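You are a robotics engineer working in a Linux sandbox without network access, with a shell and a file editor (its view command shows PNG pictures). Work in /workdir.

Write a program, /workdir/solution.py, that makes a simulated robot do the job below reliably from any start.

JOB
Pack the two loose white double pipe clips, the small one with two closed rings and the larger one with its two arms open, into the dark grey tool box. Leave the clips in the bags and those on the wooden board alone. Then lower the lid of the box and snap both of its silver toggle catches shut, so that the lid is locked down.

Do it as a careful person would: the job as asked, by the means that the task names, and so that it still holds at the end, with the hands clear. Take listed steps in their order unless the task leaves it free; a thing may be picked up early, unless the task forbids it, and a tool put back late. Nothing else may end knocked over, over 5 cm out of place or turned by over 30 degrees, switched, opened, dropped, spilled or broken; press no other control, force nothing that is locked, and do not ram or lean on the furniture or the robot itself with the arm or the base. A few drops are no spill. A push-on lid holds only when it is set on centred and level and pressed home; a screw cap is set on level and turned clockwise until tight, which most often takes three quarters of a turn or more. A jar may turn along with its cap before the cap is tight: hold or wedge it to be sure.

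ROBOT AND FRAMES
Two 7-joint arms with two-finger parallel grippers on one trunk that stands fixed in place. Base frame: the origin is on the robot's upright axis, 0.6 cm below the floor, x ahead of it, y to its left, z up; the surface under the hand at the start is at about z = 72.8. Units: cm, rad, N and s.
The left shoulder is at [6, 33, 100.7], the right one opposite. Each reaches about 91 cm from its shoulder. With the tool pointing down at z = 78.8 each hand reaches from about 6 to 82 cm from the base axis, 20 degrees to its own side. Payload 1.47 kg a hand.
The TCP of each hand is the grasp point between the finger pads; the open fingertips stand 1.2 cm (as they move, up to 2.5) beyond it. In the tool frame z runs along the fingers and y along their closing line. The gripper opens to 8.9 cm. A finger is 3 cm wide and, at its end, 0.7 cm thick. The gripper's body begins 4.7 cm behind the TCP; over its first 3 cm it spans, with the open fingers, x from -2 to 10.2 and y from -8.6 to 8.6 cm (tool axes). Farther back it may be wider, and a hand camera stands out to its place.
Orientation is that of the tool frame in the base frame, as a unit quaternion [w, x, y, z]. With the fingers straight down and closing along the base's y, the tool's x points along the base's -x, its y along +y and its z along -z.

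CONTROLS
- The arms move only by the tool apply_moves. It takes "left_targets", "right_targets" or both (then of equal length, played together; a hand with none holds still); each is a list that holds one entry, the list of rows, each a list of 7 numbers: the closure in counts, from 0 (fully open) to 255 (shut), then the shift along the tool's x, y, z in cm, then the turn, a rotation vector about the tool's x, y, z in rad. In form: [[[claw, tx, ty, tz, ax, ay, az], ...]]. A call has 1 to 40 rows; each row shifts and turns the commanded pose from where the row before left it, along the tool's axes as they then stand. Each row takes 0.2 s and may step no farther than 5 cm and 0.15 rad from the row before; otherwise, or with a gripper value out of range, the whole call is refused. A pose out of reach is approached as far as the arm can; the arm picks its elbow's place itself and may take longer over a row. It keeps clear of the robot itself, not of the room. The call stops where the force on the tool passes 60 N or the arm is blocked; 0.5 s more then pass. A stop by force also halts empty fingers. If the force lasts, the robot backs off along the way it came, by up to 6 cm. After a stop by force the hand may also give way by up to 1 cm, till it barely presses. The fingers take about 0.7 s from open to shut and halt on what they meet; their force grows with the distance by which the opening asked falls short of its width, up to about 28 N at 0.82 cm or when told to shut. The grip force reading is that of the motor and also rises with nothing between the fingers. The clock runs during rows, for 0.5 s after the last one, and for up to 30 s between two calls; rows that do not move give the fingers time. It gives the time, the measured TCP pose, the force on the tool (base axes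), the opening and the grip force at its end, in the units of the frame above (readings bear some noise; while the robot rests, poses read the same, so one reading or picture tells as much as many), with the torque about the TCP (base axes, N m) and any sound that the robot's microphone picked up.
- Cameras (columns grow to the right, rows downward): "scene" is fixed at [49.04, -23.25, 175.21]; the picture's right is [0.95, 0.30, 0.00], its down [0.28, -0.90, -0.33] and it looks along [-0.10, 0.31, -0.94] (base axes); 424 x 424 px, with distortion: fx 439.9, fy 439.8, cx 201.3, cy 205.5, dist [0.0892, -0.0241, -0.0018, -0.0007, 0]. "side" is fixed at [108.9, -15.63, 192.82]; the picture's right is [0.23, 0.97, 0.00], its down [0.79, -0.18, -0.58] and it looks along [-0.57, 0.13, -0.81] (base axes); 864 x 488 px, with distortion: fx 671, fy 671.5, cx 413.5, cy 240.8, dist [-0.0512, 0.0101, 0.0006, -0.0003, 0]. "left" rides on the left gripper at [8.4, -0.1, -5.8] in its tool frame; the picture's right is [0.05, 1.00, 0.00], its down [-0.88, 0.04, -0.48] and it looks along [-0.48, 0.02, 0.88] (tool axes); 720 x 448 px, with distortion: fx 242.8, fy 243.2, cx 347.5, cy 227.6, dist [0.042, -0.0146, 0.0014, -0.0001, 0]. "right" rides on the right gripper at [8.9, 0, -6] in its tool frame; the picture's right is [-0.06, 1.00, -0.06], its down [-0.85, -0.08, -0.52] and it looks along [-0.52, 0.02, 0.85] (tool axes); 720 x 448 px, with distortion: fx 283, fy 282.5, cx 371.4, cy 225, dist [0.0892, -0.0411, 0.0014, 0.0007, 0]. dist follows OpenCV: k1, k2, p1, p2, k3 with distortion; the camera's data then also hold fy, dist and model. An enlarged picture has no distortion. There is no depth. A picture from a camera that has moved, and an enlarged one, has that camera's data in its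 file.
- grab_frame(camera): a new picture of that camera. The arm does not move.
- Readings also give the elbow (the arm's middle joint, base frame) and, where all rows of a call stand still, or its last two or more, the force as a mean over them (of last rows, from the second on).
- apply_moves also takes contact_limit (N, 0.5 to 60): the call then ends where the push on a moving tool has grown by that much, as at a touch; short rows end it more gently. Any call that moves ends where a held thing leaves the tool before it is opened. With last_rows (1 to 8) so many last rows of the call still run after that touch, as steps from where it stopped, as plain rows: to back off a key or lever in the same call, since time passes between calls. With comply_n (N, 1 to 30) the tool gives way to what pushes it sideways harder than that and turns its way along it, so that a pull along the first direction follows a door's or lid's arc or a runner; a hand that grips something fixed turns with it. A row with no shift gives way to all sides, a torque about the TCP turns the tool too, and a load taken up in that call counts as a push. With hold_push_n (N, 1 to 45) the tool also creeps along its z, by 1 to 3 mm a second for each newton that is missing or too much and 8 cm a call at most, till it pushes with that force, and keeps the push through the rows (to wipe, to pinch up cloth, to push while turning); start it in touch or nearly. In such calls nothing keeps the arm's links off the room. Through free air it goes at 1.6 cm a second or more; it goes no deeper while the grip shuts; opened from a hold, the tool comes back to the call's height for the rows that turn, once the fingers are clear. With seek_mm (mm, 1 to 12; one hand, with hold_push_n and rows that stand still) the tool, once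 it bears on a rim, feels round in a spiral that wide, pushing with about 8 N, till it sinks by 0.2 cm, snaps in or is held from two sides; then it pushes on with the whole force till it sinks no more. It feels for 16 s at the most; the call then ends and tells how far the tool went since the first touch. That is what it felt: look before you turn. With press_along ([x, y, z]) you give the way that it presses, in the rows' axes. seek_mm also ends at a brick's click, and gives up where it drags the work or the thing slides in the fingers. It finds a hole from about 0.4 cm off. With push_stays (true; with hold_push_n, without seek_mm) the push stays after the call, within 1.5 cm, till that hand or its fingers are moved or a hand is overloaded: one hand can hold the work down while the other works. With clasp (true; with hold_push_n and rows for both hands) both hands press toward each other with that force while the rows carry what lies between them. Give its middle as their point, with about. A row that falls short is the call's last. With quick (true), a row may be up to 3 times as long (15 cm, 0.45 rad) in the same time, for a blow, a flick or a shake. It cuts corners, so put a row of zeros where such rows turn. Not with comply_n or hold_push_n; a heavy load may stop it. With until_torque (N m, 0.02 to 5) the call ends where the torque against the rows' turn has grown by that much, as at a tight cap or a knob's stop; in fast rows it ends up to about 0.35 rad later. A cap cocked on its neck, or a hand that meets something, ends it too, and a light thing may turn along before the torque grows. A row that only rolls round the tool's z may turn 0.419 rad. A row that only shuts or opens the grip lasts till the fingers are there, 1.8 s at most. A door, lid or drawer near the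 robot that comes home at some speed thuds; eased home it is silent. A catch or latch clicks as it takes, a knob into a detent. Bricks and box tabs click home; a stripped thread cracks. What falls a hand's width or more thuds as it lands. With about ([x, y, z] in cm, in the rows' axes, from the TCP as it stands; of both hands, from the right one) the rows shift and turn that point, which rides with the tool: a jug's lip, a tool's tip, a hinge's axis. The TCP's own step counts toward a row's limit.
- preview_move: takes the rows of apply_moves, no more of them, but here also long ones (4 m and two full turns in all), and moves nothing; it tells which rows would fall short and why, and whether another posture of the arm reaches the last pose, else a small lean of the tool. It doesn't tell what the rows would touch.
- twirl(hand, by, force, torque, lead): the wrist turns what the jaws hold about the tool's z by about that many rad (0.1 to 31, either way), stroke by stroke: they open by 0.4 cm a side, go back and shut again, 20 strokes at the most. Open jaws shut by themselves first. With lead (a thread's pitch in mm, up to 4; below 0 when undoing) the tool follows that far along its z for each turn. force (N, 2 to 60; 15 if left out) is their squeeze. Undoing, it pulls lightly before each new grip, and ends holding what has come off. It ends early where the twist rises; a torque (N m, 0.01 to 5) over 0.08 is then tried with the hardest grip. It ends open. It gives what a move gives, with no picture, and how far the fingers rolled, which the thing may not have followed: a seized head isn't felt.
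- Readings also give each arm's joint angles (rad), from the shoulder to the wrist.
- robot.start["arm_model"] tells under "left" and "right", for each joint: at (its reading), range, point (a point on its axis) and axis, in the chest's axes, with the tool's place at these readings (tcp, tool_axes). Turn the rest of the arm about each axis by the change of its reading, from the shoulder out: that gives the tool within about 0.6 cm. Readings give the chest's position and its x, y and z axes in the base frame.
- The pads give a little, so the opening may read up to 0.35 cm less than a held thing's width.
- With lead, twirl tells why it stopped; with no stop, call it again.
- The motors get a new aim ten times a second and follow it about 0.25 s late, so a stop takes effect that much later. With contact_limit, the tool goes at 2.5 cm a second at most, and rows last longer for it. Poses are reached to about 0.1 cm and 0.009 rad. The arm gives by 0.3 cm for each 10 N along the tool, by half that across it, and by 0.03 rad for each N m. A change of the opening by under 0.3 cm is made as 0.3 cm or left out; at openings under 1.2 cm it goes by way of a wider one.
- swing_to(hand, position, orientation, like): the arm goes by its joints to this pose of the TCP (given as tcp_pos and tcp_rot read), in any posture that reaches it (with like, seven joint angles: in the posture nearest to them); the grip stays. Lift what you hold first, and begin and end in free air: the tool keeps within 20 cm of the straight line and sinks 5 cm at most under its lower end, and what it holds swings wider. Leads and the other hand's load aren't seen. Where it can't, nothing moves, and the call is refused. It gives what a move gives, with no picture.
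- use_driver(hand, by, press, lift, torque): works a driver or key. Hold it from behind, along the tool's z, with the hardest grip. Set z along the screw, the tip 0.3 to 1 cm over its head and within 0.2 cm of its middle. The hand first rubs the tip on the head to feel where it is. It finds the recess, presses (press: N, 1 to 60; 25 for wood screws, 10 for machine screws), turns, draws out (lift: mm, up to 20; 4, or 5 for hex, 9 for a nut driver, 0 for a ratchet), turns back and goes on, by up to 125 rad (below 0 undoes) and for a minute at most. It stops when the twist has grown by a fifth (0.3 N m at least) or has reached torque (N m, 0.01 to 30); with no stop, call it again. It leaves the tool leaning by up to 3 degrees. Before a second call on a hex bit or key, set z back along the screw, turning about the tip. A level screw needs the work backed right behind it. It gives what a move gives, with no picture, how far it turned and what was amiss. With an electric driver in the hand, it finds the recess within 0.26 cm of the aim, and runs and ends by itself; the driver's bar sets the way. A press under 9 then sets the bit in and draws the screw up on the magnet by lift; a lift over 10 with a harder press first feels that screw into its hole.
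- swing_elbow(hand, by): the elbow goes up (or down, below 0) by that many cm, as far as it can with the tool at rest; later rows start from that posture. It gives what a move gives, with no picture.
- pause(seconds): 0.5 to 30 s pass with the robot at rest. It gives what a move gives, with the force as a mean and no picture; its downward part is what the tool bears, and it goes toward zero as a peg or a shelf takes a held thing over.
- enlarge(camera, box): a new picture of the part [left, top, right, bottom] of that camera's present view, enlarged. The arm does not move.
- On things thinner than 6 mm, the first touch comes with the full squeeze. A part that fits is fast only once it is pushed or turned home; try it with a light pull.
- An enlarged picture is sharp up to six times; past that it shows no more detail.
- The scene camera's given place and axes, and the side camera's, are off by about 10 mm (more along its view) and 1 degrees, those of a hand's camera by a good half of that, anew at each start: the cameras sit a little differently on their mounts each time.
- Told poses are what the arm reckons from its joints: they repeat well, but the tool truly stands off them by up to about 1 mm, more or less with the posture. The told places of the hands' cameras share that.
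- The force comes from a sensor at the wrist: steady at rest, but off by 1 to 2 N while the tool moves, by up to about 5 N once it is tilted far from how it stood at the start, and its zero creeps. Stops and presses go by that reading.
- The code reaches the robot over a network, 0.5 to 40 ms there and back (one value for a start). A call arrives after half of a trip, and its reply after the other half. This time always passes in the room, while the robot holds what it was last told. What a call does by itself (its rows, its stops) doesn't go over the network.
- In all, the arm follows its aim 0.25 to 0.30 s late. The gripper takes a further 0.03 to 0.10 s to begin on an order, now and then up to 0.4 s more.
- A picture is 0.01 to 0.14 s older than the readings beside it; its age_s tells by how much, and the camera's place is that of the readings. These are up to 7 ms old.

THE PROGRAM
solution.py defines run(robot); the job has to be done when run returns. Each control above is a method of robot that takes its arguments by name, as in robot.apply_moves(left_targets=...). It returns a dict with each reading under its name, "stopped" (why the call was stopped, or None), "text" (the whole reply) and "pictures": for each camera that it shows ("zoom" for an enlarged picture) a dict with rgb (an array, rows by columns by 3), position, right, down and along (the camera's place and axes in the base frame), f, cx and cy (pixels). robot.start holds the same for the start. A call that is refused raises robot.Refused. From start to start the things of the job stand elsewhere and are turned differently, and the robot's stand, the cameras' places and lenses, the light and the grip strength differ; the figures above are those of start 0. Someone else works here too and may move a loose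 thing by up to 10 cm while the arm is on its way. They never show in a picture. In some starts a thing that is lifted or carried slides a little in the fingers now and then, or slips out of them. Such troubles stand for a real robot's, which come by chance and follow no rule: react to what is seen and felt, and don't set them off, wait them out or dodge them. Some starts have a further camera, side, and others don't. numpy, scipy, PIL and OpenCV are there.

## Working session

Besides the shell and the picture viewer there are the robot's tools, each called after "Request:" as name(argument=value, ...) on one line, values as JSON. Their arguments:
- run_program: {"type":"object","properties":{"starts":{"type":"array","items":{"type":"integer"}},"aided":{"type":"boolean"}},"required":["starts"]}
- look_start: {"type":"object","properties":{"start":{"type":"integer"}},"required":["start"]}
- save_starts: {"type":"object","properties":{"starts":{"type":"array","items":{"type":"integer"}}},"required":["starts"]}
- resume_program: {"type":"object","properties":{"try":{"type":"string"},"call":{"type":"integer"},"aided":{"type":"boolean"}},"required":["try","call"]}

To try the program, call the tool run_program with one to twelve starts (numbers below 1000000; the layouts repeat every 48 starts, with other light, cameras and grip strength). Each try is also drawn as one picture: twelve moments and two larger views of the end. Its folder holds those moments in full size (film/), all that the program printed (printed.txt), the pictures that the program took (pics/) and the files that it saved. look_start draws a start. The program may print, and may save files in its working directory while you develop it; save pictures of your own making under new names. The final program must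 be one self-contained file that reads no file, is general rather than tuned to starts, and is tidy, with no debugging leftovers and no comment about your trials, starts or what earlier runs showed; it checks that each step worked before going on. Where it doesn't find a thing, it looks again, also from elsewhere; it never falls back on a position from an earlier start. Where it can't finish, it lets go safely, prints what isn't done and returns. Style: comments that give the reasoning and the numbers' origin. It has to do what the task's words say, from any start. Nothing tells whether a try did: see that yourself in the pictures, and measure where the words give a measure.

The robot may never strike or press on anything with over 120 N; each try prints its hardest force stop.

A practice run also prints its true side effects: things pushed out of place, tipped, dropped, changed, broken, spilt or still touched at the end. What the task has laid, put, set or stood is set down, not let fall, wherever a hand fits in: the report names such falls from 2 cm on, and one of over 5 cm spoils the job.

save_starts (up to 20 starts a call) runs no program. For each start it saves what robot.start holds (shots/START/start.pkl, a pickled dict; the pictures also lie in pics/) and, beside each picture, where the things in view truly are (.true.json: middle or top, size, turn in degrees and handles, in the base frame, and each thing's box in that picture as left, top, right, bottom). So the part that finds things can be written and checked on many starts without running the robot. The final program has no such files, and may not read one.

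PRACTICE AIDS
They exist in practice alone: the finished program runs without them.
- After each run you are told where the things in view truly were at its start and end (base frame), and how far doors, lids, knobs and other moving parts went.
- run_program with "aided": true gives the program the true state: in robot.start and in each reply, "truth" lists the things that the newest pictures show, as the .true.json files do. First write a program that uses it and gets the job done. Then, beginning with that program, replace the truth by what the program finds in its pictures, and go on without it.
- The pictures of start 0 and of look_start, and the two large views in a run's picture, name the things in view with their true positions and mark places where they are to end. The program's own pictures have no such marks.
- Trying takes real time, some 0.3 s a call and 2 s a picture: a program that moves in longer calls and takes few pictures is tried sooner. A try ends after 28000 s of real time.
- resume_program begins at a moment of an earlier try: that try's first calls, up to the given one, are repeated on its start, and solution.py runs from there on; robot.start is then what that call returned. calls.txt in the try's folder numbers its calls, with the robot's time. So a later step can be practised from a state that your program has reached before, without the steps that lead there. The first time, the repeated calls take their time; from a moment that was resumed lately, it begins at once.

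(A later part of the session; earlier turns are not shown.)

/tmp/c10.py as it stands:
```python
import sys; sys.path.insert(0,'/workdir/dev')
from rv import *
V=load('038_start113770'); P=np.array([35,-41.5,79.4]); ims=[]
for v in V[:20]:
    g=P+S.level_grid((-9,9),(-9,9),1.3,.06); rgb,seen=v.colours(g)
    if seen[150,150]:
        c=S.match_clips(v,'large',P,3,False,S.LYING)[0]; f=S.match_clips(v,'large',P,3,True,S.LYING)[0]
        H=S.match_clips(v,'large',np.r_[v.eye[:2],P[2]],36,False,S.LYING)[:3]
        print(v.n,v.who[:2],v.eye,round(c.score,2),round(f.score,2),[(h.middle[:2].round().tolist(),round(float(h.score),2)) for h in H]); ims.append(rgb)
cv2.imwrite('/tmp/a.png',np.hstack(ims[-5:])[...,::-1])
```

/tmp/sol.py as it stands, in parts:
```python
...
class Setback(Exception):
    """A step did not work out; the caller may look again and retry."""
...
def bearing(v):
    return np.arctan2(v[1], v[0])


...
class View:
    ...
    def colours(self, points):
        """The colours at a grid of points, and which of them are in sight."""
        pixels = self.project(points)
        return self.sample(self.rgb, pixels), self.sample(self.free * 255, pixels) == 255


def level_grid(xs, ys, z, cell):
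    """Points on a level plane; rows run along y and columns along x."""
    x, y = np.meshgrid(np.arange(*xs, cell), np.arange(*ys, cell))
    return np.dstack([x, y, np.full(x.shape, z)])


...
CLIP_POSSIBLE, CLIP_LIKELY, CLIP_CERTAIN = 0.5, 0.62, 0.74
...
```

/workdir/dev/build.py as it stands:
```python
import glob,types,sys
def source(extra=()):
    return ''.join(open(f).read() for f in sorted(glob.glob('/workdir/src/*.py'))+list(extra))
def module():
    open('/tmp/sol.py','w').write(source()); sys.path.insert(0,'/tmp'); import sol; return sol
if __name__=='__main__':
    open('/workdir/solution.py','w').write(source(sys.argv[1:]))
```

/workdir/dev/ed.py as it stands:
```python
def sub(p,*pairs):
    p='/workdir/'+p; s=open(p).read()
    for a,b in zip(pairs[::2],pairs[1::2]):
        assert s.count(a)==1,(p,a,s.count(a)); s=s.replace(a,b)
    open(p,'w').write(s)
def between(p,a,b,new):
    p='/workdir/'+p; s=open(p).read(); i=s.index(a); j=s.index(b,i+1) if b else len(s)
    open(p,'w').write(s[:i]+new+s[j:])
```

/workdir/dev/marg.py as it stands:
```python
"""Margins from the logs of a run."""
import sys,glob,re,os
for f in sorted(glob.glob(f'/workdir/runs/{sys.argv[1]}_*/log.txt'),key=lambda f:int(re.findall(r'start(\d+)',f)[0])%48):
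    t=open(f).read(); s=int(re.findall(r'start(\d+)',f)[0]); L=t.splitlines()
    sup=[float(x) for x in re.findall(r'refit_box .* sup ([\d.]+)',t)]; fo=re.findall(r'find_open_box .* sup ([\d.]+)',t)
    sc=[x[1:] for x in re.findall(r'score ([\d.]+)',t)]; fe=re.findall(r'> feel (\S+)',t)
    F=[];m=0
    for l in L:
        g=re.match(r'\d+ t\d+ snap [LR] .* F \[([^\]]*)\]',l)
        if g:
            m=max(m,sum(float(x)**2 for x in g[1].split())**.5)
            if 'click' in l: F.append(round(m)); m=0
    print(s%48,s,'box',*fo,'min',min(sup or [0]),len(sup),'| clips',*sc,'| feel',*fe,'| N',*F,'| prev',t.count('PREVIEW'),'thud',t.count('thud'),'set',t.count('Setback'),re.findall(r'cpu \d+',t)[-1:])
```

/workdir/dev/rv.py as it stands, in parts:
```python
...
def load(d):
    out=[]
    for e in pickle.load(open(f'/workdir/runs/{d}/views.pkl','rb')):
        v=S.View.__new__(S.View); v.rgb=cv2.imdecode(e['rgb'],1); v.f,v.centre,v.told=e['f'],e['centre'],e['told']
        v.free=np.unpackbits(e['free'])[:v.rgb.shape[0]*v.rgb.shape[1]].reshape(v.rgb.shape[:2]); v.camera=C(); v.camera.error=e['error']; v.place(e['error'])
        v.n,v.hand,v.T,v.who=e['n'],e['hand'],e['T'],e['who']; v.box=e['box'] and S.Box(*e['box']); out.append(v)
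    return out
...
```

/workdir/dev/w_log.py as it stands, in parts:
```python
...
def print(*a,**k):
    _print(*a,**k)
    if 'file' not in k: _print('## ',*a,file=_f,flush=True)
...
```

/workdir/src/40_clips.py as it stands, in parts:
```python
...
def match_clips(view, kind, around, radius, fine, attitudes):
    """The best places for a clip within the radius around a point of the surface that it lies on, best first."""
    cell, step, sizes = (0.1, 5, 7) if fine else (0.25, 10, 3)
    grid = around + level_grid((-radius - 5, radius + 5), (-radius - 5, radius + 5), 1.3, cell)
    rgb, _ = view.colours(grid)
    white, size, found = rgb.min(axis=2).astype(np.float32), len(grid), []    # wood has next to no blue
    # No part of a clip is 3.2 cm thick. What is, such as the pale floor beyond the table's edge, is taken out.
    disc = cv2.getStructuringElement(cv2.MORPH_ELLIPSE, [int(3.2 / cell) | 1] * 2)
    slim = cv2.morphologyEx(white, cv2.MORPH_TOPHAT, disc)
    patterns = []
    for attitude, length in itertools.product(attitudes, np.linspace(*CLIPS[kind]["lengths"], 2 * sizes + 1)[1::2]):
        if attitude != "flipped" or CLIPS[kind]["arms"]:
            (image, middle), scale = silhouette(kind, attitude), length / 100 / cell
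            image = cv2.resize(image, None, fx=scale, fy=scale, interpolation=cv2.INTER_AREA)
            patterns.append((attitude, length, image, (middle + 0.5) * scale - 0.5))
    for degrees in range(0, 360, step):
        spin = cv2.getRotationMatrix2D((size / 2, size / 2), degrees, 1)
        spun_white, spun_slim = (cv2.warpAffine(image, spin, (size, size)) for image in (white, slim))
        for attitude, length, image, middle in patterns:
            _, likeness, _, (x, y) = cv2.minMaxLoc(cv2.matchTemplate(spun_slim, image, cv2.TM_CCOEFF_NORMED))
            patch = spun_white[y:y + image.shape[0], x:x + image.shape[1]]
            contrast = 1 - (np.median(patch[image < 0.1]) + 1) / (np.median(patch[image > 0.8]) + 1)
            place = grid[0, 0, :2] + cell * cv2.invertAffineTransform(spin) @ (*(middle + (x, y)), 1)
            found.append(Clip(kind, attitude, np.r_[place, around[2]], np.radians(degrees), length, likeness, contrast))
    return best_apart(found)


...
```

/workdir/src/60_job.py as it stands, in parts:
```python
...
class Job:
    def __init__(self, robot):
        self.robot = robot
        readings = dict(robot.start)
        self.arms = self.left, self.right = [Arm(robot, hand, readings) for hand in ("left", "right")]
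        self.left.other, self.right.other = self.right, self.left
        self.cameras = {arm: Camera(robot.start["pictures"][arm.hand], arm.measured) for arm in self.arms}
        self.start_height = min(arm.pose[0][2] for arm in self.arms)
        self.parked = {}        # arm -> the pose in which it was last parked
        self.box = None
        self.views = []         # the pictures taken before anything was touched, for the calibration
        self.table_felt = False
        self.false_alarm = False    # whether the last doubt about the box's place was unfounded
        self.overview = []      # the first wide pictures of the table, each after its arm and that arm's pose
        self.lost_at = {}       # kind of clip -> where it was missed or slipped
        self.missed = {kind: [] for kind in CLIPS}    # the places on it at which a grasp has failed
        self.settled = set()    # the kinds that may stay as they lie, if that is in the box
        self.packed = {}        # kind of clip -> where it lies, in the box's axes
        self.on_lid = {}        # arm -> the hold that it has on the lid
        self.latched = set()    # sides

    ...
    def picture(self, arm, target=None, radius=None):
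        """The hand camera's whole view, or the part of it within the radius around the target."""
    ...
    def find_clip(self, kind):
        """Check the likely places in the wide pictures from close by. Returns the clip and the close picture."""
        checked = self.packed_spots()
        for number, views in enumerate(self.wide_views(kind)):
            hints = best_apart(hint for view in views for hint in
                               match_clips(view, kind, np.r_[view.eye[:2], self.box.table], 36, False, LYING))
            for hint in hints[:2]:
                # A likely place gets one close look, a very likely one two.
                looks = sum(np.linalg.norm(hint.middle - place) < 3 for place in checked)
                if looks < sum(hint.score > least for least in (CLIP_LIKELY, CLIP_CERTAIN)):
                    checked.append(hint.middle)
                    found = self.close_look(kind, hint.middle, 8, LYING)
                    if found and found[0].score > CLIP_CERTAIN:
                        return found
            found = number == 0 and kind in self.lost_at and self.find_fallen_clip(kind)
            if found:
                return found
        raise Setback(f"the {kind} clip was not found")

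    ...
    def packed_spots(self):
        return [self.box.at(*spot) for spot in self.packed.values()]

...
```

```bash
cd /workdir && python3 - <<'EOF'
import sys
sys.path.insert(0,'dev')
from ed import sub
sub('src/40_clips.py','''            patch = spun_white[y:y + image.shape[0], x:x + image.shape[1]]
            contrast = 1 - (np.median(patch[image < 0.1]) + 1) / (np.median(patch[image > 0.8]) + 1)
''','''            patch = spun_white[y:y + image.shape[0], x:x + image.shape[1]]
            # A clip may hang over the table's near edge; then only the ground on its far side is wood.
            far_side = (np.indices(image.shape[::-1]).T - middle) @ spin[:, 0] > 0
            ground = min(np.median(patch[(image < 0.1) & part]) for part in (True, far_side))
            contrast = 1 - (ground + 1) / (np.median(patch[image > 0.8]) + 1)
''')
EOF
python3 /tmp/c10.py | cut -c1-170; cat > /tmp/c2.py <<'EOF'
import sys; sys.path.insert(0,'/workdir/dev')
from rv import *
V=load('038_start99554'); P=np.array([47.8,-37.4,73.1]); ims=[]
for v in V:
    if v.who[0]=='pick' or 'close_look' in v.who:
        rgb,seen=v.colours(P+S.level_grid((-9,9),(-9,9),1.3,.05))
        if seen[180,180]:
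            f=S.match_clips(v,'large',P,2,True,S.LYING)[0]; print(v.n,v.who[:2],v.eye,f.middle,np.degrees(S.bearing(f.along)),round(f.score,2)); ims.append(rgb)
cv2.imwrite('/tmp/a.png',np.hstack(ims[-2:])[...,::-1])
EOF
python3 /tmp/c2.py; grep -B3 -A12 "Setback" runs/038_start103108/log.txt | grep -E "refit|Setback"; grep -n "refit" runs/038_start103108/log.txt
```

```text
1 ['survey', 'attempt'] [ 19.77  14.97 137.35] 0.84 0.82 [([45.0, 23.0], 0.68), ([7.0, 40.0], 0.62), ([46.0, -8.0], 0.57)]
2 ['survey', 'attempt'] [ 20.81 -12.67 133.04] 0.65 0.66 [([46.0, -0.0], 0.69), ([35.0, -42.0], 0.65), ([60.0, -20.0], 0.63)]
11 ['survey', 'attempt'] [ 45.03 -38.06 135.2 ] 0.83 0.84 [([35.0, -41.0], 0.82), ([38.0, -64.0], 0.63), ([48.0, -28.0], 0.61)]
14 ['survey', 'attempt'] [ 52.03  11.85 135.21] 0.6 0.55 [([49.0, -28.0], 0.56), ([16.0, 32.0], 0.55), ([30.0, -6.0], 0.54)]
33 ['box_has_stayed', 'carry_to_box'] [ 38.34  48.71 131.73] 0.39 0.38 [([72.0, 18.0], 0.63), ([4.0, 48.0], 0.59), ([79.0, 26.0], 0.59)]
34 ['box_has_stayed', 'carry_to_box'] [ 45.72   3.97 106.19] 0.52 0.46 [([80.0, -20.0], 0.62), ([19.0, -26.0], 0.61), ([81.0, -3.0], 0.61)]
51 ['look_down', 'wide_views'] [ 52.   -28.   125.25] 0.79 0.8 [([35.0, -42.0], 0.79), ([31.0, -58.0], 0.65), ([66.0, -49.0], 0.6)]
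54 ['look_down', 'close_look'] [ 31.12 -58.23 107.36] 0.65 0.63 [([35.0, -42.0], 0.66), ([17.0, -68.0], 0.55), ([24.0, -51.0], 0.51)]
59 ['look_down', 'wide_views'] [ 51.73  -0.28 125.56] 0.59 0.56 [([49.0, -2.0], 0.59), ([14.0, 24.0], 0.55), ([15.0, 31.0], 0.54)]
62 ['look_down', 'wide_views'] [ 52.23   9.02 125.43] 0.46 0.45 [([77.0, -19.0], 0.63), ([26.0, 13.0], 0.58), ([36.0, 7.0], 0.56)]
67 ['look_down', 'wide_views'] [ 44.97 -48.   125.33] 0.83 0.84 [([35.0, -42.0], 0.84), ([38.0, -64.0], 0.65), ([66.0, -66.0], 0.62)]
73 ['look_down', 'wide_views'] [ 66.07 -29.91 125.21] 0.73 0.68 [([35.0, -41.0], 0.72), ([88.0, 8.0], 0.64), ([66.0, -52.0], 0.59)]
78 ['look_down', 'wide_views'] [ 51.99  27.71 125.51] 0.53 0.54 [([50.0, -2.0], 0.58), ([83.0, 54.0], 0.57), ([17.0, 33.0], 0.54)]
21 ['look_down', 'close_look'] [ 49.78 -28.12  99.98] [ 47.62 -37.43  73.1 ] 70.0 0.73
25 ['pick', 'pack'] [ 46.77 -23.37  89.67] [ 44.88 -35.65  73.1 ] -69.99999999999999 0.54
45 ['look_down', 'close_look'] [ 47.27 -37.85  99.79] [ 47.74 -37.39  73.1 ] 70.0 0.87
49 ['pick', 'pack'] [ 51.25 -29.88  88.34] [ 47.65 -37.34  73.1 ] 70.0 0.73
   > refit_box [ 48.66  12.65 354.83  41.91  11.92 105.04] z79.17 sup 0.82 (16.1s)
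##  Setback: the box may have been moved.
   > refit_box [ 48.7   12.65 354.79  41.91  11.93 104.9 ] z79.17 sup 0.81 (15.9s)
   > refit_box [ 47.47  12.75 356.22  41.91  11.93 107.69] z79.17 sup 0.67 (0.1s)
36:   > refit_box [ 47.74  12.46 354.93  41.95  11.93 109.8 ] z79.17 sup 0.64 (0.1s)
41:   > refit_box [ 48.65  12.32 355.26  41.92  11.91 104.6 ] z79.17 sup 0.76 (15.1s)
45:   > refit_box [ 48.61  12.24 355.49  41.92  11.92 104.65] z79.17 sup 0.81 (0.1s)
74:   > refit_box [ 48.7   12.46 354.54  41.92  11.92 105.56] z79.17 sup 0.75 (0.1s)
88:   > refit_box [ 48.72  12.66 354.88  41.92  11.92 104.58] z79.17 sup 0.77 (15.7s)
93:   > refit_box [ 47.45  12.52 356.5   41.91  11.92 107.22] z79.17 sup 0.65 (0.1s)
98:   > refit_box [ 48.66  12.65 354.83  41.91  11.92 105.04] z79.17 sup 0.82 (16.1s)
104:   > refit_box [ 48.7   12.65 354.79  41.91  11.93 104.9 ] z79.17 sup 0.81 (15.9s)
109:   > refit_box [ 47.47  12.75 356.22  41.91  11.93 107.69] z79.17 sup 0.67 (0.1s)
121:   > refit_box [ 48.7   12.47 354.93  41.91  11.95   0.08] z79.17 sup 0.93 (0.1s)
142:   > refit_box [ 48.73  12.44 354.89  41.91  11.95   0.03] z79.17 sup 0.93 (0.1s)
```

View /tmp/a.png

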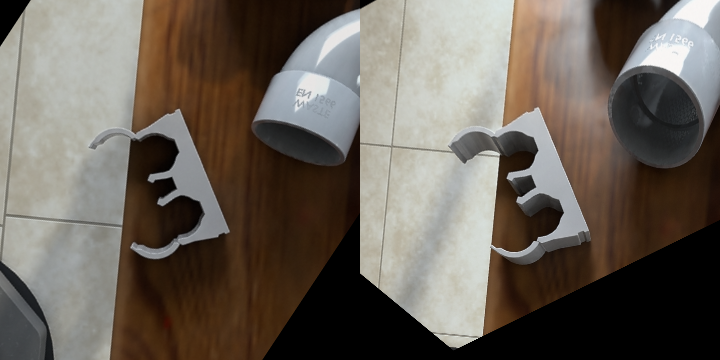

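```bash
cd /workdir && python3 - <<'EOF'
import sys
sys.path.insert(0,'dev')
from ed import sub
sub('src/60_job.py','''        self.lost_at = {} ''','''        self.vain_searches = 0
        self.lost_at = {} ''',
'''        """Check the likely places in the wide pictures from close by. Returns the clip and the close picture."""
        checked = self.packed_spots()
''','''        """Check the likely places in the wide pictures from close by. Returns the clip and the close picture.

        After each search in vain, more and weaker hints are followed up; the close look stays as strict.
        """
        checked = self.packed_spots()
        likely = max(CLIP_LIKELY - 0.04 * self.vain_searches, CLIP_POSSIBLE)
''','for hint in hints[:2]:','for hint in hints[:2 + self.vain_searches]:','for least in (CLIP_LIKELY, CLIP_CERTAIN)','for least in (likely, CLIP_CERTAIN)',
'''        raise Setback(f"the {kind} clip was not found")''','''        self.vain_searches += 1
        raise Setback(f"the {kind} clip was not found")''')
EOF
python3 dev/build.py dev/w_log.py
```

```text
(no output)
```

Request:
run_program(starts=[113770,117324,119101,120878,122655,124432,126209,127986,129763,131540,133317,135094])

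```text
start 113770: the program ran to its end; ended at 244 s after 137 calls; force stops 0; side effects: none; picture: runs/039_start113770/film.png
truly, at the start (base frame, cm): small double pipe clip middle [47.7, -27.6, 80.1], turned -129.0 degrees; tool box top [52.1, 8.9, 79.8], turned -92.0 degrees; large double pipe clip middle [35.0, -41.5, 80.1], turned 99.0 degrees; tool box lid middle [71.3, 8.4, 103.8], turned to 105.0 degrees (shut 0.0, open 105.0); left tool box catch middle [37.7, 21.6, 90.3], turned to 80.0 degrees (shut 0.0, open 80.0); right tool box catch middle [37.1, -2.9, 90.3], turned to 80.0 degrees (shut 0.0, open 80.0)
truly, at the end (base frame, cm): small double pipe clip middle [49.9, -1.4, 80.5], turned 119.0 degrees; tool box top [52.4, 9.0, 79.8], turned -91.0 degrees; large double pipe clip middle [49.9, 8.9, 80.6], turned -31.0 degrees; tool box lid middle [51.9, 9.0, 97.9], turned to -0.0 degrees (shut 0.0, open 105.0); left tool box catch middle [40.4, 21.6, 93.4], turned to 0.0 degrees (shut 0.0, open 80.0); right tool box catch middle [39.9, -3.0, 93.4], turned to 0.0 degrees (shut 0.0, open 80.0)
truly, parts that move: tool box lid turns from 0 (shut) to 105 (open) degrees: 105 at the start, -0 to 105 on the way, -0 at the end; left tool box catch turns from 0 (shut) to 80 (open) degrees: 80 at the start, 0 to 80 on the way, 0 at the end; right tool box catch turns from 0 (shut) to 80 (open) degrees: 80 at the start, 0 to 80 on the way, 0 at the end; small loose clip right lid turns from 0 (shut) to 150 (open) degrees: -0 at the start, -0 to -0 on the way, -0 at the end; small loose clip left lid turns from 0 (shut) to 150 (open) degrees: -0 at the start, -0 to -0 on the way, -0 at the end; large loose clip right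 lid turns from 0 (shut) to 150 (open) degrees: 70 at the start, 70 to 70 on the way, 70 at the end; large clip jaw turns from -5 (shut) to 20 (open) degrees: -5 at the start, -5 to -5 on the way, -5 at the end; large clip jaw turns from -5 (shut) to 20 (open) degrees: -5 at the start, -5 to -5 on the way, -5 at the end
Both clips are in the box, the lid is down and both catches have clicked shut.

start 117324: the program ran to its end; ended at 247 s after 152 calls; force stops 0; side effects: none; picture: runs/039_start117324/film.png
truly, at the start (base frame, cm): small double pipe clip middle [43.1, -30.7, 81.8], turned -103.0 degrees; tool box top [58.2, 12.1, 81.5], turned -93.0 degrees; large double pipe clip middle [42.3, -19.0, 81.9], turned 143.0 degrees; tool box lid middle [77.5, 11.2, 104.7], turned to 105.0 degrees (shut 0.0, open 105.0); left tool box catch middle [43.8, 25.4, 90.9], turned to 80.0 degrees (shut 0.0, open 80.0); right tool box catch middle [42.7, 0.0, 90.9], turned to 80.0 degrees (shut 0.0, open 80.0)
truly, at the end (base frame, cm): small double pipe clip middle [55.2, 1.5, 82.3], turned 118.0 degrees; tool box top [58.3, 12.4, 81.5], turned -92.0 degrees; large double pipe clip middle [55.4, 12.5, 82.3], turned -32.0 degrees; tool box lid middle [57.7, 12.4, 97.8], turned to -0.0 degrees (shut 0.0, open 105.0); left tool box catch middle [46.0, 25.6, 93.8], turned to 0.0 degrees (shut 0.0, open 80.0); right tool box catch middle [45.1, 0.1, 93.8], turned to 0.0 degrees (shut 0.0, open 80.0)
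truly, parts that move: tool box lid turns from 0 (shut) to 105 (open) degrees: 105 at the start, -0 to 105 on the way, -0 at the end; left tool box catch turns from 0 (shut) to 80 (open) degrees: 80 at the start, 0 to 80 on the way, 0 at the end; right tool box catch turns from 0 (shut) to 80 (open) degrees: 80 at the start, 0 to 80 on the way, 0 at the end; small clip jaw turns from -5 (shut) to 20 (open) degrees: -5 at the start, -5 to -5 on the way, -5 at the end; small loose clip right lid turns from 0 (shut) to 150 (open) degrees: -0 at the start, -0 to -0 on the way, -0 at the end; small clip jaw turns from -5 (shut) to 20 (open) degrees: -5 at the start, -5 to -5 on the way, -5 at the end; small loose clip left lid turns from 0 (shut) to 150 (open) degrees: -0 at the start, -0 to -0 on the way, -0 at the end; large loose clip left lid turns from 0 (shut) to 150 (open) degrees: 97 at the start, 97 to 97 on the way, 97 at the end
Both clips are in the box, the lid is down and both catches have clicked shut.

start 119101: the program ran to its end; ended at 234 s after 140 calls; force stops 0; side effects: none; picture: runs/039_start119101/film.png
truly, at the start (base frame, cm): small double pipe clip middle [58.1, -23.1, 78.4], turned 88.0 degrees; tool box top [57.8, 6.4, 78.1], turned -93.0 degrees; large double pipe clip middle [55.2, -30.9, 78.5], turned -164.0 degrees; tool box lid middle [74.6, 5.6, 99.1], turned to 105.0 degrees (shut 0.0, open 105.0); left tool box catch middle [45.4, 17.8, 87.3], turned to 80.0 degrees (shut 0.0, open 80.0); right tool box catch middle [44.3, -3.7, 87.3], turned to 80.0 degrees (shut 0.0, open 80.0)
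truly, at the end (base frame, cm): small double pipe clip middle [57.3, -2.4, 78.8], turned -122.0 degrees; tool box top [57.8, 6.4, 78.1], turned -92.0 degrees; large double pipe clip middle [57.9, 9.1, 78.9], turned -92.0 degrees; tool box lid middle [57.4, 6.5, 93.9], turned to -0.0 degrees (shut 0.0, open 105.0); left tool box catch middle [47.5, 17.7, 90.0], turned to 0.0 degrees (shut 0.0, open 80.0); right tool box catch middle [46.6, -3.9, 90.0], turned to 0.0 degrees (shut 0.0, open 80.0)
truly, parts that move: tool box lid turns from 0 (shut) to 105 (open) degrees: 105 at the start, -0 to 105 on the way, -0 at the end; left tool box catch turns from 0 (shut) to 80 (open) degrees: 80 at the start, 0 to 80 on the way, 0 at the end; right tool box catch turns from 0 (shut) to 80 (open) degrees: 80 at the start, 0 to 80 on the way, 0 at the end; small loose clip left lid turns from 0 (shut) to 150 (open) degrees: -0 at the start, -0 to -0 on the way, -0 at the end; small clip jaw turns from -5 (shut) to 20 (open) degrees: -5 at the start, -5 to -5 on the way, -5 at the end; small loose clip right lid turns from 0 (shut) to 150 (open) degrees: -0 at the start, -0 to -0 on the way, -0 at the end; small clip jaw turns from -5 (shut) to 20 (open) degrees: -5 at the start, -5 to -5 on the way, -5 at the end; large clip jaw turns from -5 (shut) to 20 (open) degrees: -5 at the start, -5 to -5 on the way, -5 at the end
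Both clips are in the box, the lid is down and both catches have clicked shut.

start 120878: the program ran to its end; ended at 244 s after 145 calls; force stops 0; side effects: none; picture: runs/039_start120878/film.png
truly, at the start (base frame, cm): small double pipe clip middle [64.1, -29.4, 74.0], turned -82.0 degrees; tool box top [60.1, 8.1, 73.7], turned -78.0 degrees; large double pipe clip middle [63.0, -17.9, 74.0], turned 104.0 degrees; tool box lid middle [76.4, 11.7, 94.8], turned to 105.0 degrees (shut 0.0, open 105.0); left tool box catch middle [45.3, 15.7, 83.2], turned to 80.0 degrees (shut 0.0, open 80.0); right tool box catch middle [49.8, -5.0, 83.2], turned to 80.0 degrees (shut 0.0, open 80.0)
truly, at the end (base frame, cm): small double pipe clip middle [61.7, -0.2, 74.4], turned 72.0 degrees; tool box top [59.5, 8.4, 73.7], turned -78.0 degrees; large double pipe clip middle [59.0, 10.6, 74.4], turned 102.0 degrees; tool box lid middle [59.0, 8.4, 90.0], turned to -0.0 degrees (shut 0.0, open 105.0); left tool box catch middle [46.9, 16.6, 85.9], turned to 0.0 degrees (shut 0.0, open 80.0); right tool box catch middle [51.4, -4.1, 85.9], turned to 0.0 degrees (shut 0.0, open 80.0)
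truly, parts that move: tool box lid turns from 0 (shut) to 105 (open) degrees: 105 at the start, -0 to 105 on the way, -0 at the end; left tool box catch turns from 0 (shut) to 80 (open) degrees: 80 at the start, 0 to 80 on the way, 0 at the end; right tool box catch turns from 0 (shut) to 80 (open) degrees: 80 at the start, 0 to 80 on the way, 0 at the end; small clip jaw turns from -5 (shut) to 20 (open) degrees: -5 at the start, -5 to -5 on the way, -5 at the end; small clip jaw turns from -5 (shut) to 20 (open) degrees: -5 at the start, -5 to -5 on the way, -5 at the end; small loose clip left lid turns from 0 (shut) to 150 (open) degrees: -0 at the start, -0 to -0 on the way, -0 at the end; small loose clip right lid turns from 0 (shut) to 150 (open) degrees: -0 at the start, -0 to -0 on the way, -0 at the end; large loose clip left lid turns from 0 (shut) to 150 (open) degrees: 97 at the start, 97 to 97 on the way, 97 at the end
Both clips are in the box, the lid is down and both catches have clicked shut.

start 122655: the program ran to its end; ended at 237 s after 137 calls; force stops 0; side effects: none; picture: runs/039_start122655/film.png
truly, at the start (base frame, cm): small double pipe clip middle [60.0, -31.6, 73.8], turned -147.0 degrees; tool box top [51.0, -1.3, 73.5], turned -91.0 degrees; large double pipe clip middle [45.5, -33.3, 73.9], turned -101.0 degrees; tool box lid middle [67.1, -1.6, 94.0], turned to 105.0 degrees (shut 0.0, open 105.0); left tool box catch middle [38.8, 9.0, 82.7], turned to 80.0 degrees (shut 0.0, open 80.0); right tool box catch middle [38.4, -11.3, 82.7], turned to 80.0 degrees (shut 0.0, open 80.0); tool box middle [51.0, -1.3, 79.1], turned -91.0 degrees
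truly, at the end (base frame, cm): small double pipe clip middle [51.1, -7.5, 74.2], turned 90.0 degrees; tool box top [51.0, -1.3, 73.5], turned -91.0 degrees; large double pipe clip middle [51.0, 2.8, 74.3], turned 59.0 degrees; tool box lid middle [50.5, -1.3, 89.3], turned to -0.0 degrees (shut 0.0, open 105.0); left tool box catch middle [41.0, 9.0, 85.4], turned to 0.0 degrees (shut 0.0, open 80.0); right tool box catch middle [40.6, -11.3, 85.4], turned to 0.0 degrees (shut 0.0, open 80.0)
truly, parts that move: tool box lid turns from 0 (shut) to 105 (open) degrees: 105 at the start, -0 to 105 on the way, -0 at the end; left tool box catch turns from 0 (shut) to 80 (open) degrees: 80 at the start, 0 to 80 on the way, 0 at the end; right tool box catch turns from 0 (shut) to 80 (open) degrees: 80 at the start, 0 to 80 on the way, 0 at the end; large clip jaw turns from -5 (shut) to 20 (open) degrees: -5 at the start, -5 to -5 on the way, -5 at the end; large loose clip right lid turns from 0 (shut) to 150 (open) degrees: 70 at the start, 70 to 70 on the way, 70 at the end; large loose clip left lid turns from 0 (shut) to 150 (open) degrees: 97 at the start, 97 to 97 on the way, 97 at the end; large clip jaw turns from -5 (shut) to 20 (open) degrees: -5 at the start, -5 to -5 on the way, -5 at the end; large clip jaw turns from -5 (shut) to 20 (open) degrees: -5 at the start, -5 to -5 on the way, -5 at the end
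Both clips are in the box, the lid is down and both catches have clicked shut.

start 124432: the program ran to its end; ended at 263 s after 158 calls; force stops 0; side effects: none; picture: runs/039_start124432/film.png
truly, at the start (base frame, cm): small double pipe clip middle [50.2, -10.0, 72.0], turned 135.0 degrees; tool box top [59.9, 16.4, 71.6], turned -83.0 degrees; large double pipe clip middle [55.1, -17.2, 72.0], turned -69.0 degrees; tool box lid middle [75.4, 18.2, 90.8], turned to 105.0 degrees (shut 0.0, open 105.0); left tool box catch middle [46.9, 24.9, 79.8], turned to 80.0 degrees (shut 0.0, open 80.0); right tool box catch middle [49.3, 5.0, 79.8], turned to 80.0 degrees (shut 0.0, open 80.0)
truly, at the end (base frame, cm): small double pipe clip middle [61.6, 8.5, 72.3], turned 99.0 degrees; tool box top [60.2, 16.6, 71.6], turned -82.0 degrees; large double pipe clip middle [59.9, 18.5, 72.4], turned -52.0 degrees; tool box lid middle [59.8, 16.5, 85.7], turned to -0.0 degrees (shut 0.0, open 105.0); left tool box catch middle [48.9, 25.2, 82.2], turned to 0.0 degrees (shut 0.0, open 80.0); right tool box catch middle [51.6, 5.3, 82.2], turned to 0.0 degrees (shut 0.0, open 80.0)
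truly, parts that move: tool box lid turns from 0 (shut) to 105 (open) degrees: 105 at the start, -0 to 105 on the way, -0 at the end; left tool box catch turns from 0 (shut) to 80 (open) degrees: 80 at the start, 0 to 80 on the way, 0 at the end; right tool box catch turns from 0 (shut) to 80 (open) degrees: 80 at the start, 0 to 80 on the way, 0 at the end; small clip jaw turns from -5 (shut) to 20 (open) degrees: -5 at the start, -5 to -5 on the way, -5 at the end; small loose clip right lid turns from 0 (shut) to 150 (open) degrees: -0 at the start, -0 to -0 on the way, -0 at the end; small loose clip left lid turns from 0 (shut) to 150 (open) degrees: -0 at the start, -0 to -0 on the way, -0 at the end; small clip jaw turns from -5 (shut) to 20 (open) degrees: -5 at the start, -5 to -5 on the way, -5 at the end; large loose clip left lid turns from 0 (shut) to 150 (open) degrees: 97 at the start, 97 to 97 on the way, 97 at the end
Both clips are in the box, the lid is down and both catches have clicked shut.

start 126209: the program ran to its end; ended at 239 s after 142 calls; force stops 0; side effects: none; picture: runs/039_start126209/film.png
truly, at the start (base frame, cm): small double pipe clip middle [64.8, -41.3, 74.1], turned -77.0 degrees; tool box top [62.1, 3.0, 73.8], turned -94.0 degrees; large double pipe clip middle [57.9, -26.3, 74.1], turned -102.0 degrees; tool box lid middle [79.0, 1.8, 94.9], turned to 105.0 degrees (shut 0.0, open 105.0); left tool box catch middle [49.8, 14.8, 82.9], turned to 80.0 degrees (shut 0.0, open 80.0); right tool box catch middle [48.3, -6.9, 82.9], turned to 80.0 degrees (shut 0.0, open 80.0)
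truly, at the end (base frame, cm): small double pipe clip middle [62.4, -6.0, 74.5], turned 57.0 degrees; tool box top [62.4, 3.0, 73.8], turned -94.0 degrees; large double pipe clip middle [62.5, 5.6, 74.5], turned -93.0 degrees; tool box lid middle [62.0, 3.0, 89.5], turned to -0.0 degrees (shut 0.0, open 105.0); left tool box catch middle [52.3, 14.6, 85.6], turned to 0.0 degrees (shut 0.0, open 80.0); right tool box catch middle [50.9, -7.2, 85.6], turned to 0.0 degrees (shut 0.0, open 80.0)
truly, parts that move: tool box lid turns from 0 (shut) to 105 (open) degrees: 105 at the start, -0 to 105 on the way, -0 at the end; left tool box catch turns from 0 (shut) to 80 (open) degrees: 80 at the start, 0 to 80 on the way, 0 at the end; right tool box catch turns from 0 (shut) to 80 (open) degrees: 80 at the start, 0 to 80 on the way, 0 at the end; small clip jaw turns from -5 (shut) to 20 (open) degrees: -5 at the start, -5 to -5 on the way, -5 at the end; small loose clip left lid turns from 0 (shut) to 150 (open) degrees: -0 at the start, -0 to -0 on the way, -0 at the end; small clip jaw turns from -5 (shut) to 20 (open) degrees: -5 at the start, -5 to -5 on the way, -5 at the end; small loose clip right lid turns from 0 (shut) to 150 (open) degrees: -0 at the start, -0 to -0 on the way, -0 at the end; large loose clip right lid turns from 0 (shut) to 150 (open) degrees: 70 at the start, 70 to 70 on the way, 70 at the end
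Both clips are in the box, the lid is down and both catches have clicked shut.

start 127986: the program ran to its end; ended at 233 s after 137 calls; force stops 0; side effects: none; picture: runs/039_start127986/film.png
truly, at the start (base frame, cm): small double pipe clip middle [45.7, -28.8, 70.6], turned 59.0 degrees; tool box top [60.2, 0.7, 70.3], turned -81.0 degrees; large double pipe clip middle [57.4, -25.6, 70.7], turned 122.0 degrees; tool box lid middle [75.1, 3.1, 89.1], turned to 105.0 degrees (shut 0.0, open 105.0); left tool box catch middle [47.2, 8.4, 78.4], turned to 80.0 degrees (shut 0.0, open 80.0); right tool box catch middle [50.3, -10.8, 78.4], turned to 80.0 degrees (shut 0.0, open 80.0)
truly, at the end (base frame, cm): small double pipe clip middle [60.9, -6.6, 71.0], turned 100.0 degrees; tool box top [59.4, 1.0, 70.3], turned -81.0 degrees; large double pipe clip middle [58.6, 4.9, 71.0], turned -51.0 degrees; tool box lid middle [59.0, 0.9, 84.3], turned to -0.0 degrees (shut 0.0, open 105.0); left tool box catch middle [48.2, 9.0, 80.8], turned to 0.0 degrees (shut 0.0, open 80.0); right tool box catch middle [51.4, -10.2, 80.8], turned to 0.0 degrees (shut 0.0, open 80.0)
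truly, parts that move: tool box lid turns from 0 (shut) to 105 (open) degrees: 105 at the start, -0 to 105 on the way, -0 at the end; left tool box catch turns from 0 (shut) to 80 (open) degrees: 80 at the start, 0 to 80 on the way, 0 at the end; right tool box catch turns from 0 (shut) to 80 (open) degrees: 80 at the start, 0 to 80 on the way, 0 at the end; small clip jaw turns from -5 (shut) to 20 (open) degrees: -5 at the start, -5 to -5 on the way, -5 at the end; small loose clip left lid turns from 0 (shut) to 150 (open) degrees: -0 at the start, -0 to -0 on the way, -0 at the end; small loose clip right lid turns from 0 (shut) to 150 (open) degrees: -0 at the start, -0 to -0 on the way, -0 at the end; small clip jaw turns from -5 (shut) to 20 (open) degrees: -5 at the start, -5 to -5 on the way, -5 at the end; large loose clip right lid turns from 0 (shut) to 150 (open) degrees: 70 at the start, 70 to 70 on the way, 70 at the end
Both clips are in the box, the lid is down and both catches have clicked shut.

start 129763: the program ran to its end; ended at 227 s after 141 calls; force stops 0; side effects: none; picture: runs/039_start129763/film.png
truly, at the start (base frame, cm): small double pipe clip middle [58.9, -17.2, 71.5], turned -109.0 degrees; tool box top [49.3, 27.9, 71.2], turned -80.0 degrees; large double pipe clip middle [46.6, -31.5, 71.6], turned 64.0 degrees; tool box lid middle [65.5, 30.8, 91.2], turned to 105.0 degrees (shut 0.0, open 105.0); left tool box catch middle [34.9, 36.3, 79.4], turned to 80.0 degrees (shut 0.0, open 80.0); right tool box catch middle [38.6, 15.1, 79.4], turned to 80.0 degrees (shut 0.0, open 80.0)
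truly, at the end (base frame, cm): small double pipe clip middle [51.2, 19.4, 71.9], turned -109.0 degrees; tool box top [49.6, 27.9, 71.2], turned -79.0 degrees; large double pipe clip middle [47.2, 29.8, 71.9], turned -19.0 degrees; tool box lid middle [49.2, 27.8, 85.4], turned to -0.0 degrees (shut 0.0, open 105.0); left tool box catch middle [37.1, 36.5, 81.9], turned to 0.0 degrees (shut 0.0, open 80.0); right tool box catch middle [41.0, 15.3, 81.9], turned to 0.0 degrees (shut 0.0, open 80.0); large loose clip left lid middle [44.9, 32.9, 71.9], turned to 97.0 degrees (shut 0.0, open 150.0); tool box middle [49.6, 27.9, 76.3], turned -79.0 degrees
truly, parts that move: tool box lid turns from 0 (shut) to 105 (open) degrees: 105 at the start, -0 to 105 on the way, -0 at the end; left tool box catch turns from 0 (shut) to 80 (open) degrees: 80 at the start, 0 to 80 on the way, 0 at the end; right tool box catch turns from 0 (shut) to 80 (open) degrees: 80 at the start, 0 to 80 on the way, 0 at the end; small loose clip right lid turns from 0 (shut) to 150 (open) degrees: -0 at the start, -0 to -0 on the way, -0 at the end; small loose clip left lid turns from 0 (shut) to 150 (open) degrees: -0 at the start, -0 to -0 on the way, -0 at the end; large loose clip right lid turns from 0 (shut) to 150 (open) degrees: 70 at the start, 70 to 70 on the way, 70 at the end; large clip jaw turns from -5 (shut) to 20 (open) degrees: -5 at the start, -5 to -5 on the way, -5 at the end; large clip jaw turns from -5 (shut) to 20 (open) degrees: -5 at the start, -5 to -5 on the way, -5 at the end
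Both clips are in the box, the lid is down and both catches have clicked shut.

start 131540: the program ran to its end; ended at 259 s after 156 calls; force stops 0; side effects: none; picture: runs/039_start131540/film.png
truly, at the start (base frame, cm): small double pipe clip middle [59.4, -24.7, 72.8], turned -124.0 degrees; tool box top [52.8, 13.2, 72.5], turned -84.0 degrees; large double pipe clip middle [46.2, -29.5, 72.9], turned 154.0 degrees; tool box lid middle [68.5, 14.7, 92.3], turned to 105.0 degrees (shut 0.0, open 105.0); left tool box catch middle [39.7, 22.1, 81.2], turned to 80.0 degrees (shut 0.0, open 80.0); right tool box catch middle [41.7, 1.9, 81.2], turned to 80.0 degrees (shut 0.0, open 80.0); tool box middle [52.8, 13.2, 77.8], turned -84.0 degrees
truly, at the end (base frame, cm): small double pipe clip middle [54.6, 5.3, 73.2], turned 97.0 degrees; tool box top [53.1, 13.4, 72.5], turned -84.0 degrees; large double pipe clip middle [53.3, 15.5, 73.3], turned 126.0 degrees; tool box lid middle [52.7, 13.4, 87.4], turned to -0.0 degrees (shut 0.0, open 105.0); left tool box catch middle [42.0, 22.4, 83.7], turned to 0.0 degrees (shut 0.0, open 80.0); right tool box catch middle [44.2, 2.3, 83.7], turned to 0.0 degrees (shut 0.0, open 80.0)
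truly, parts that move: tool box lid turns from 0 (shut) to 105 (open) degrees: 105 at the start, -0 to 105 on the way, -0 at the end; left tool box catch turns from 0 (shut) to 80 (open) degrees: 80 at the start, 0 to 80 on the way, 0 at the end; right tool box catch turns from 0 (shut) to 80 (open) degrees: 80 at the start, 0 to 80 on the way, 0 at the end; front right small clip lid turns from 0 (shut) to 150 (open) degrees: -0 at the start, -0 to -0 on the way, -0 at the end; back right small clip lid turns from 0 (shut) to 150 (open) degrees: -0 at the start, -0 to -0 on the way, -0 at the end; large loose clip right lid turns from 0 (shut) to 150 (open) degrees: 70 at the start, 70 to 70 on the way, 70 at the end; large clip jaw turns from -5 (shut) to 20 (open) degrees: -5 at the start, -5 to -5 on the way, -5 at the end; large loose clip left lid turns from 0 (shut) to 150 (open) degrees: 97 at the start, 97 to 97 on the way, 97 at the end
Both clips are in the box, the lid is down and both catches have clicked shut.

start 133317: the program ran to its end; ended at 280 s after 152 calls; force stops 0; side effects: none; picture: runs/039_start133317/film.png
truly, at the start (base frame, cm): small double pipe clip middle [56.3, -15.7, 83.8], turned -93.0 degrees; tool box top [55.0, 15.7, 83.5], turned -84.0 degrees; large double pipe clip middle [50.7, -35.7, 83.8], turned 129.0 degrees; tool box lid middle [74.9, 17.6, 108.1], turned to 105.0 degrees (shut 0.0, open 105.0); left tool box catch middle [38.4, 27.0, 94.0], turned to 80.0 degrees (shut 0.0, open 80.0); right tool box catch middle [41.0, 1.3, 94.0], turned to 80.0 degrees (shut 0.0, open 80.0)
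truly, at the end (base frame, cm): small double pipe clip middle [53.9, 0.8, 84.2], turned 66.0 degrees; tool box top [55.1, 15.7, 83.5], turned -84.0 degrees; large double pipe clip middle [52.4, 12.7, 84.3], turned -24.0 degrees; tool box lid middle [54.6, 15.6, 101.7], turned to -0.0 degrees (shut 0.0, open 105.0); left tool box catch middle [41.0, 27.3, 97.1], turned to 0.0 degrees (shut 0.0, open 80.0); right tool box catch middle [43.5, 1.6, 97.1], turned to 0.0 degrees (shut 0.0, open 80.0)
truly, parts that move: tool box lid turns from 0 (shut) to 105 (open) degrees: 105 at the start, -0 to 105 on the way, -0 at the end; left tool box catch turns from 0 (shut) to 80 (open) degrees: 80 at the start, -0 to 80 on the way, 0 at the end; right tool box catch turns from 0 (shut) to 80 (open) degrees: 80 at the start, -0 to 80 on the way, 0 at the end; small clip jaw turns from -5 (shut) to 20 (open) degrees: -5 at the start, -5 to -5 on the way, -5 at the end; small loose clip right lid turns from 0 (shut) to 150 (open) degrees: -0 at the start, -0 to -0 on the way, -0 at the end; small clip jaw turns from -5 (shut) to 20 (open) degrees: -5 at the start, -5 to -5 on the way, -5 at the end; small loose clip left lid turns from 0 (shut) to 150 (open) degrees: -0 at the start, -0 to -0 on the way, -0 at the end; large loose clip right lid turns from 0 (shut) to 150 (open) degrees: 70 at the start, 70 to 70 on the way, 70 at the end
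Both clips are in the box, the lid is down and both catches have clicked shut.

start 135094: the program ran to its end; ended at 264 s after 162 calls; force stops 0; side effects: none; picture: runs/039_start135094/film.png
truly, at the start (base frame, cm): small double pipe clip middle [62.2, -26.9, 80.2], turned 142.0 degrees; tool box top [58.2, 11.9, 79.9], turned -84.0 degrees; large double pipe clip middle [47.6, -31.8, 80.3], turned -155.0 degrees; tool box lid middle [77.2, 13.9, 103.8], turned to 105.0 degrees (shut 0.0, open 105.0); left tool box catch middle [42.2, 22.6, 90.3], turned to 80.0 degrees (shut 0.0, open 80.0); right tool box catch middle [44.8, -1.9, 90.3], turned to 80.0 degrees (shut 0.0, open 80.0)
truly, at the end (base frame, cm): small double pipe clip middle [56.9, 1.2, 80.7], turned 126.0 degrees; tool box top [58.2, 11.9, 79.9], turned -84.0 degrees; large double pipe clip middle [55.4, 11.8, 80.7], turned -25.0 degrees; tool box lid middle [57.7, 11.9, 97.8], turned to -0.0 degrees (shut 0.0, open 105.0); left tool box catch middle [44.8, 23.0, 93.4], turned to 0.0 degrees (shut 0.0, open 80.0); right tool box catch middle [47.2, -1.5, 93.4], turned to 0.0 degrees (shut 0.0, open 80.0)
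truly, parts that move: tool box lid turns from 0 (shut) to 105 (open) degrees: 105 at the start, -0 to 105 on the way, -0 at the end; left tool box catch turns from 0 (shut) to 80 (open) degrees: 80 at the start, 0 to 80 on the way, 0 at the end; right tool box catch turns from 0 (shut) to 80 (open) degrees: 80 at the start, 0 to 80 on the way, 0 at the end; small loose clip right lid turns from 0 (shut) to 150 (open) degrees: -0 at the start, -0 to -0 on the way, -0 at the end; small clip jaw turns from -5 (shut) to 20 (open) degrees: -5 at the start, -5 to -5 on the way, -5 at the end; small loose clip left lid turns from 0 (shut) to 150 (open) degrees: -0 at the start, -0 to -0 on the way, -0 at the end; large loose clip left lid turns from 0 (shut) to 150 (open) degrees: 97 at the start, 97 to 97 on the way, 97 at the end; small clip jaw turns from -5 (shut) to 20 (open) degrees: -5 at the start, -5 to -5 on the way, -5 at the end
Both clips are in the box, the lid is down and both catches have clicked shut.
```

```bash
cd /workdir && ls && python3 dev/marg.py 039; grep -c "development wrapper" solution.py; wc -l src/*.py
```

```text
dev
pics
runs
shots
solution.py
src
start0
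10 113770 box 0.82 min 0.77 6 | clips .93 .88 .86 .90 .82 .93 | feel -0.11 0.03 -0.01 0.02 0.06 0.06 | N 14 6 | prev 0 thud 0 set 0 ['cpu 23']
12 117324 box 0.84 min 0.77 8 | clips .86 .84 .89 .83 .90 .92 | feel -0.11 0.05 0.02 -0.22 0.1 0.1 | N 17 12 | prev 0 thud 0 set 0 ['cpu 25']
13 119101 box 0.89 min 0.7 6 | clips .86 .84 .86 .94 .87 .84 | feel 0.01 0.38 0.01 -0.04 0.21 0.18 | N 12 9 | prev 0 thud 0 set 0 ['cpu 22']
14 120878 box 0.87 min 0.74 6 | clips .87 .84 .87 .94 .80 .90 | feel -0.19 -0.07 0.02 -0.02 0.01 0.02 | N 14 10 | prev 0 thud 0 set 0 ['cpu 24']
15 122655 box 0.76 min 0.59 6 | clips .90 .88 .92 .96 .85 .95 | feel -0.41 0.19 0.01 -0.03 0.33 0.32 | N 3 7 | prev 0 thud 0 set 0 ['cpu 23']
16 124432 box 0.84 min 0.73 7 | clips .90 .90 .88 .94 .85 .91 | feel -0.32 -0.11 -0.0 -0.37 0.08 0.03 | N 7 19 | prev 0 thud 0 set 0 ['cpu 22']
17 126209 box 0.83 min 0.64 6 | clips .90 .87 .87 .94 .86 .86 | feel -0.48 -0.07 -0.01 -0.1 0.11 0.04 | N 14 13 | prev 0 thud 0 set 0 ['cpu 24']
18 127986 box 0.85 min 0.77 6 | clips .90 .87 .91 .93 .84 .93 | feel -0.3 0.01 0.03 -0.05 0.12 0.1 | N 5 2 | prev 0 thud 0 set 0 ['cpu 23']
19 129763 box 0.79 min 0.78 6 | clips .88 .89 .92 .94 .90 .93 | feel 0.26 0.03 0.0 -0.31 0.23 0.23 | N 9 7 | prev 0 thud 0 set 0 ['cpu 22']
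20 131540 box 0.70 min 0.71 6 | clips .94 .87 .94 .94 .93 .92 | feel -0.13 -0.07 0.02 -0.09 0.38 0.38 | N 11 12 | prev 6 thud 0 set 0 ['cpu 23']
21 133317 box 0.80 min 0.64 7 | clips .88 .81 .92 .95 .92 .95 | feel -0.48 0.06 0.0 0.04 0.19 -0.07 | N 17 10 | prev 0 thud 0 set 0 ['cpu 38']
22 135094 box 0.85 min 0.65 7 | clips .86 .85 .88 .94 .86 .93 | feel -0.08 0.03 0.03 0.0 0.05 0.06 | N 24 24 | prev 0 thud 0 set 0 ['cpu 24']
1
  487 src/10_motion.py
  136 src/20_camera.py
  229 src/30_box.py
  134 src/40_clips.py
  217 src/50_holds.py
  533 src/60_job.py
 1736 total
```

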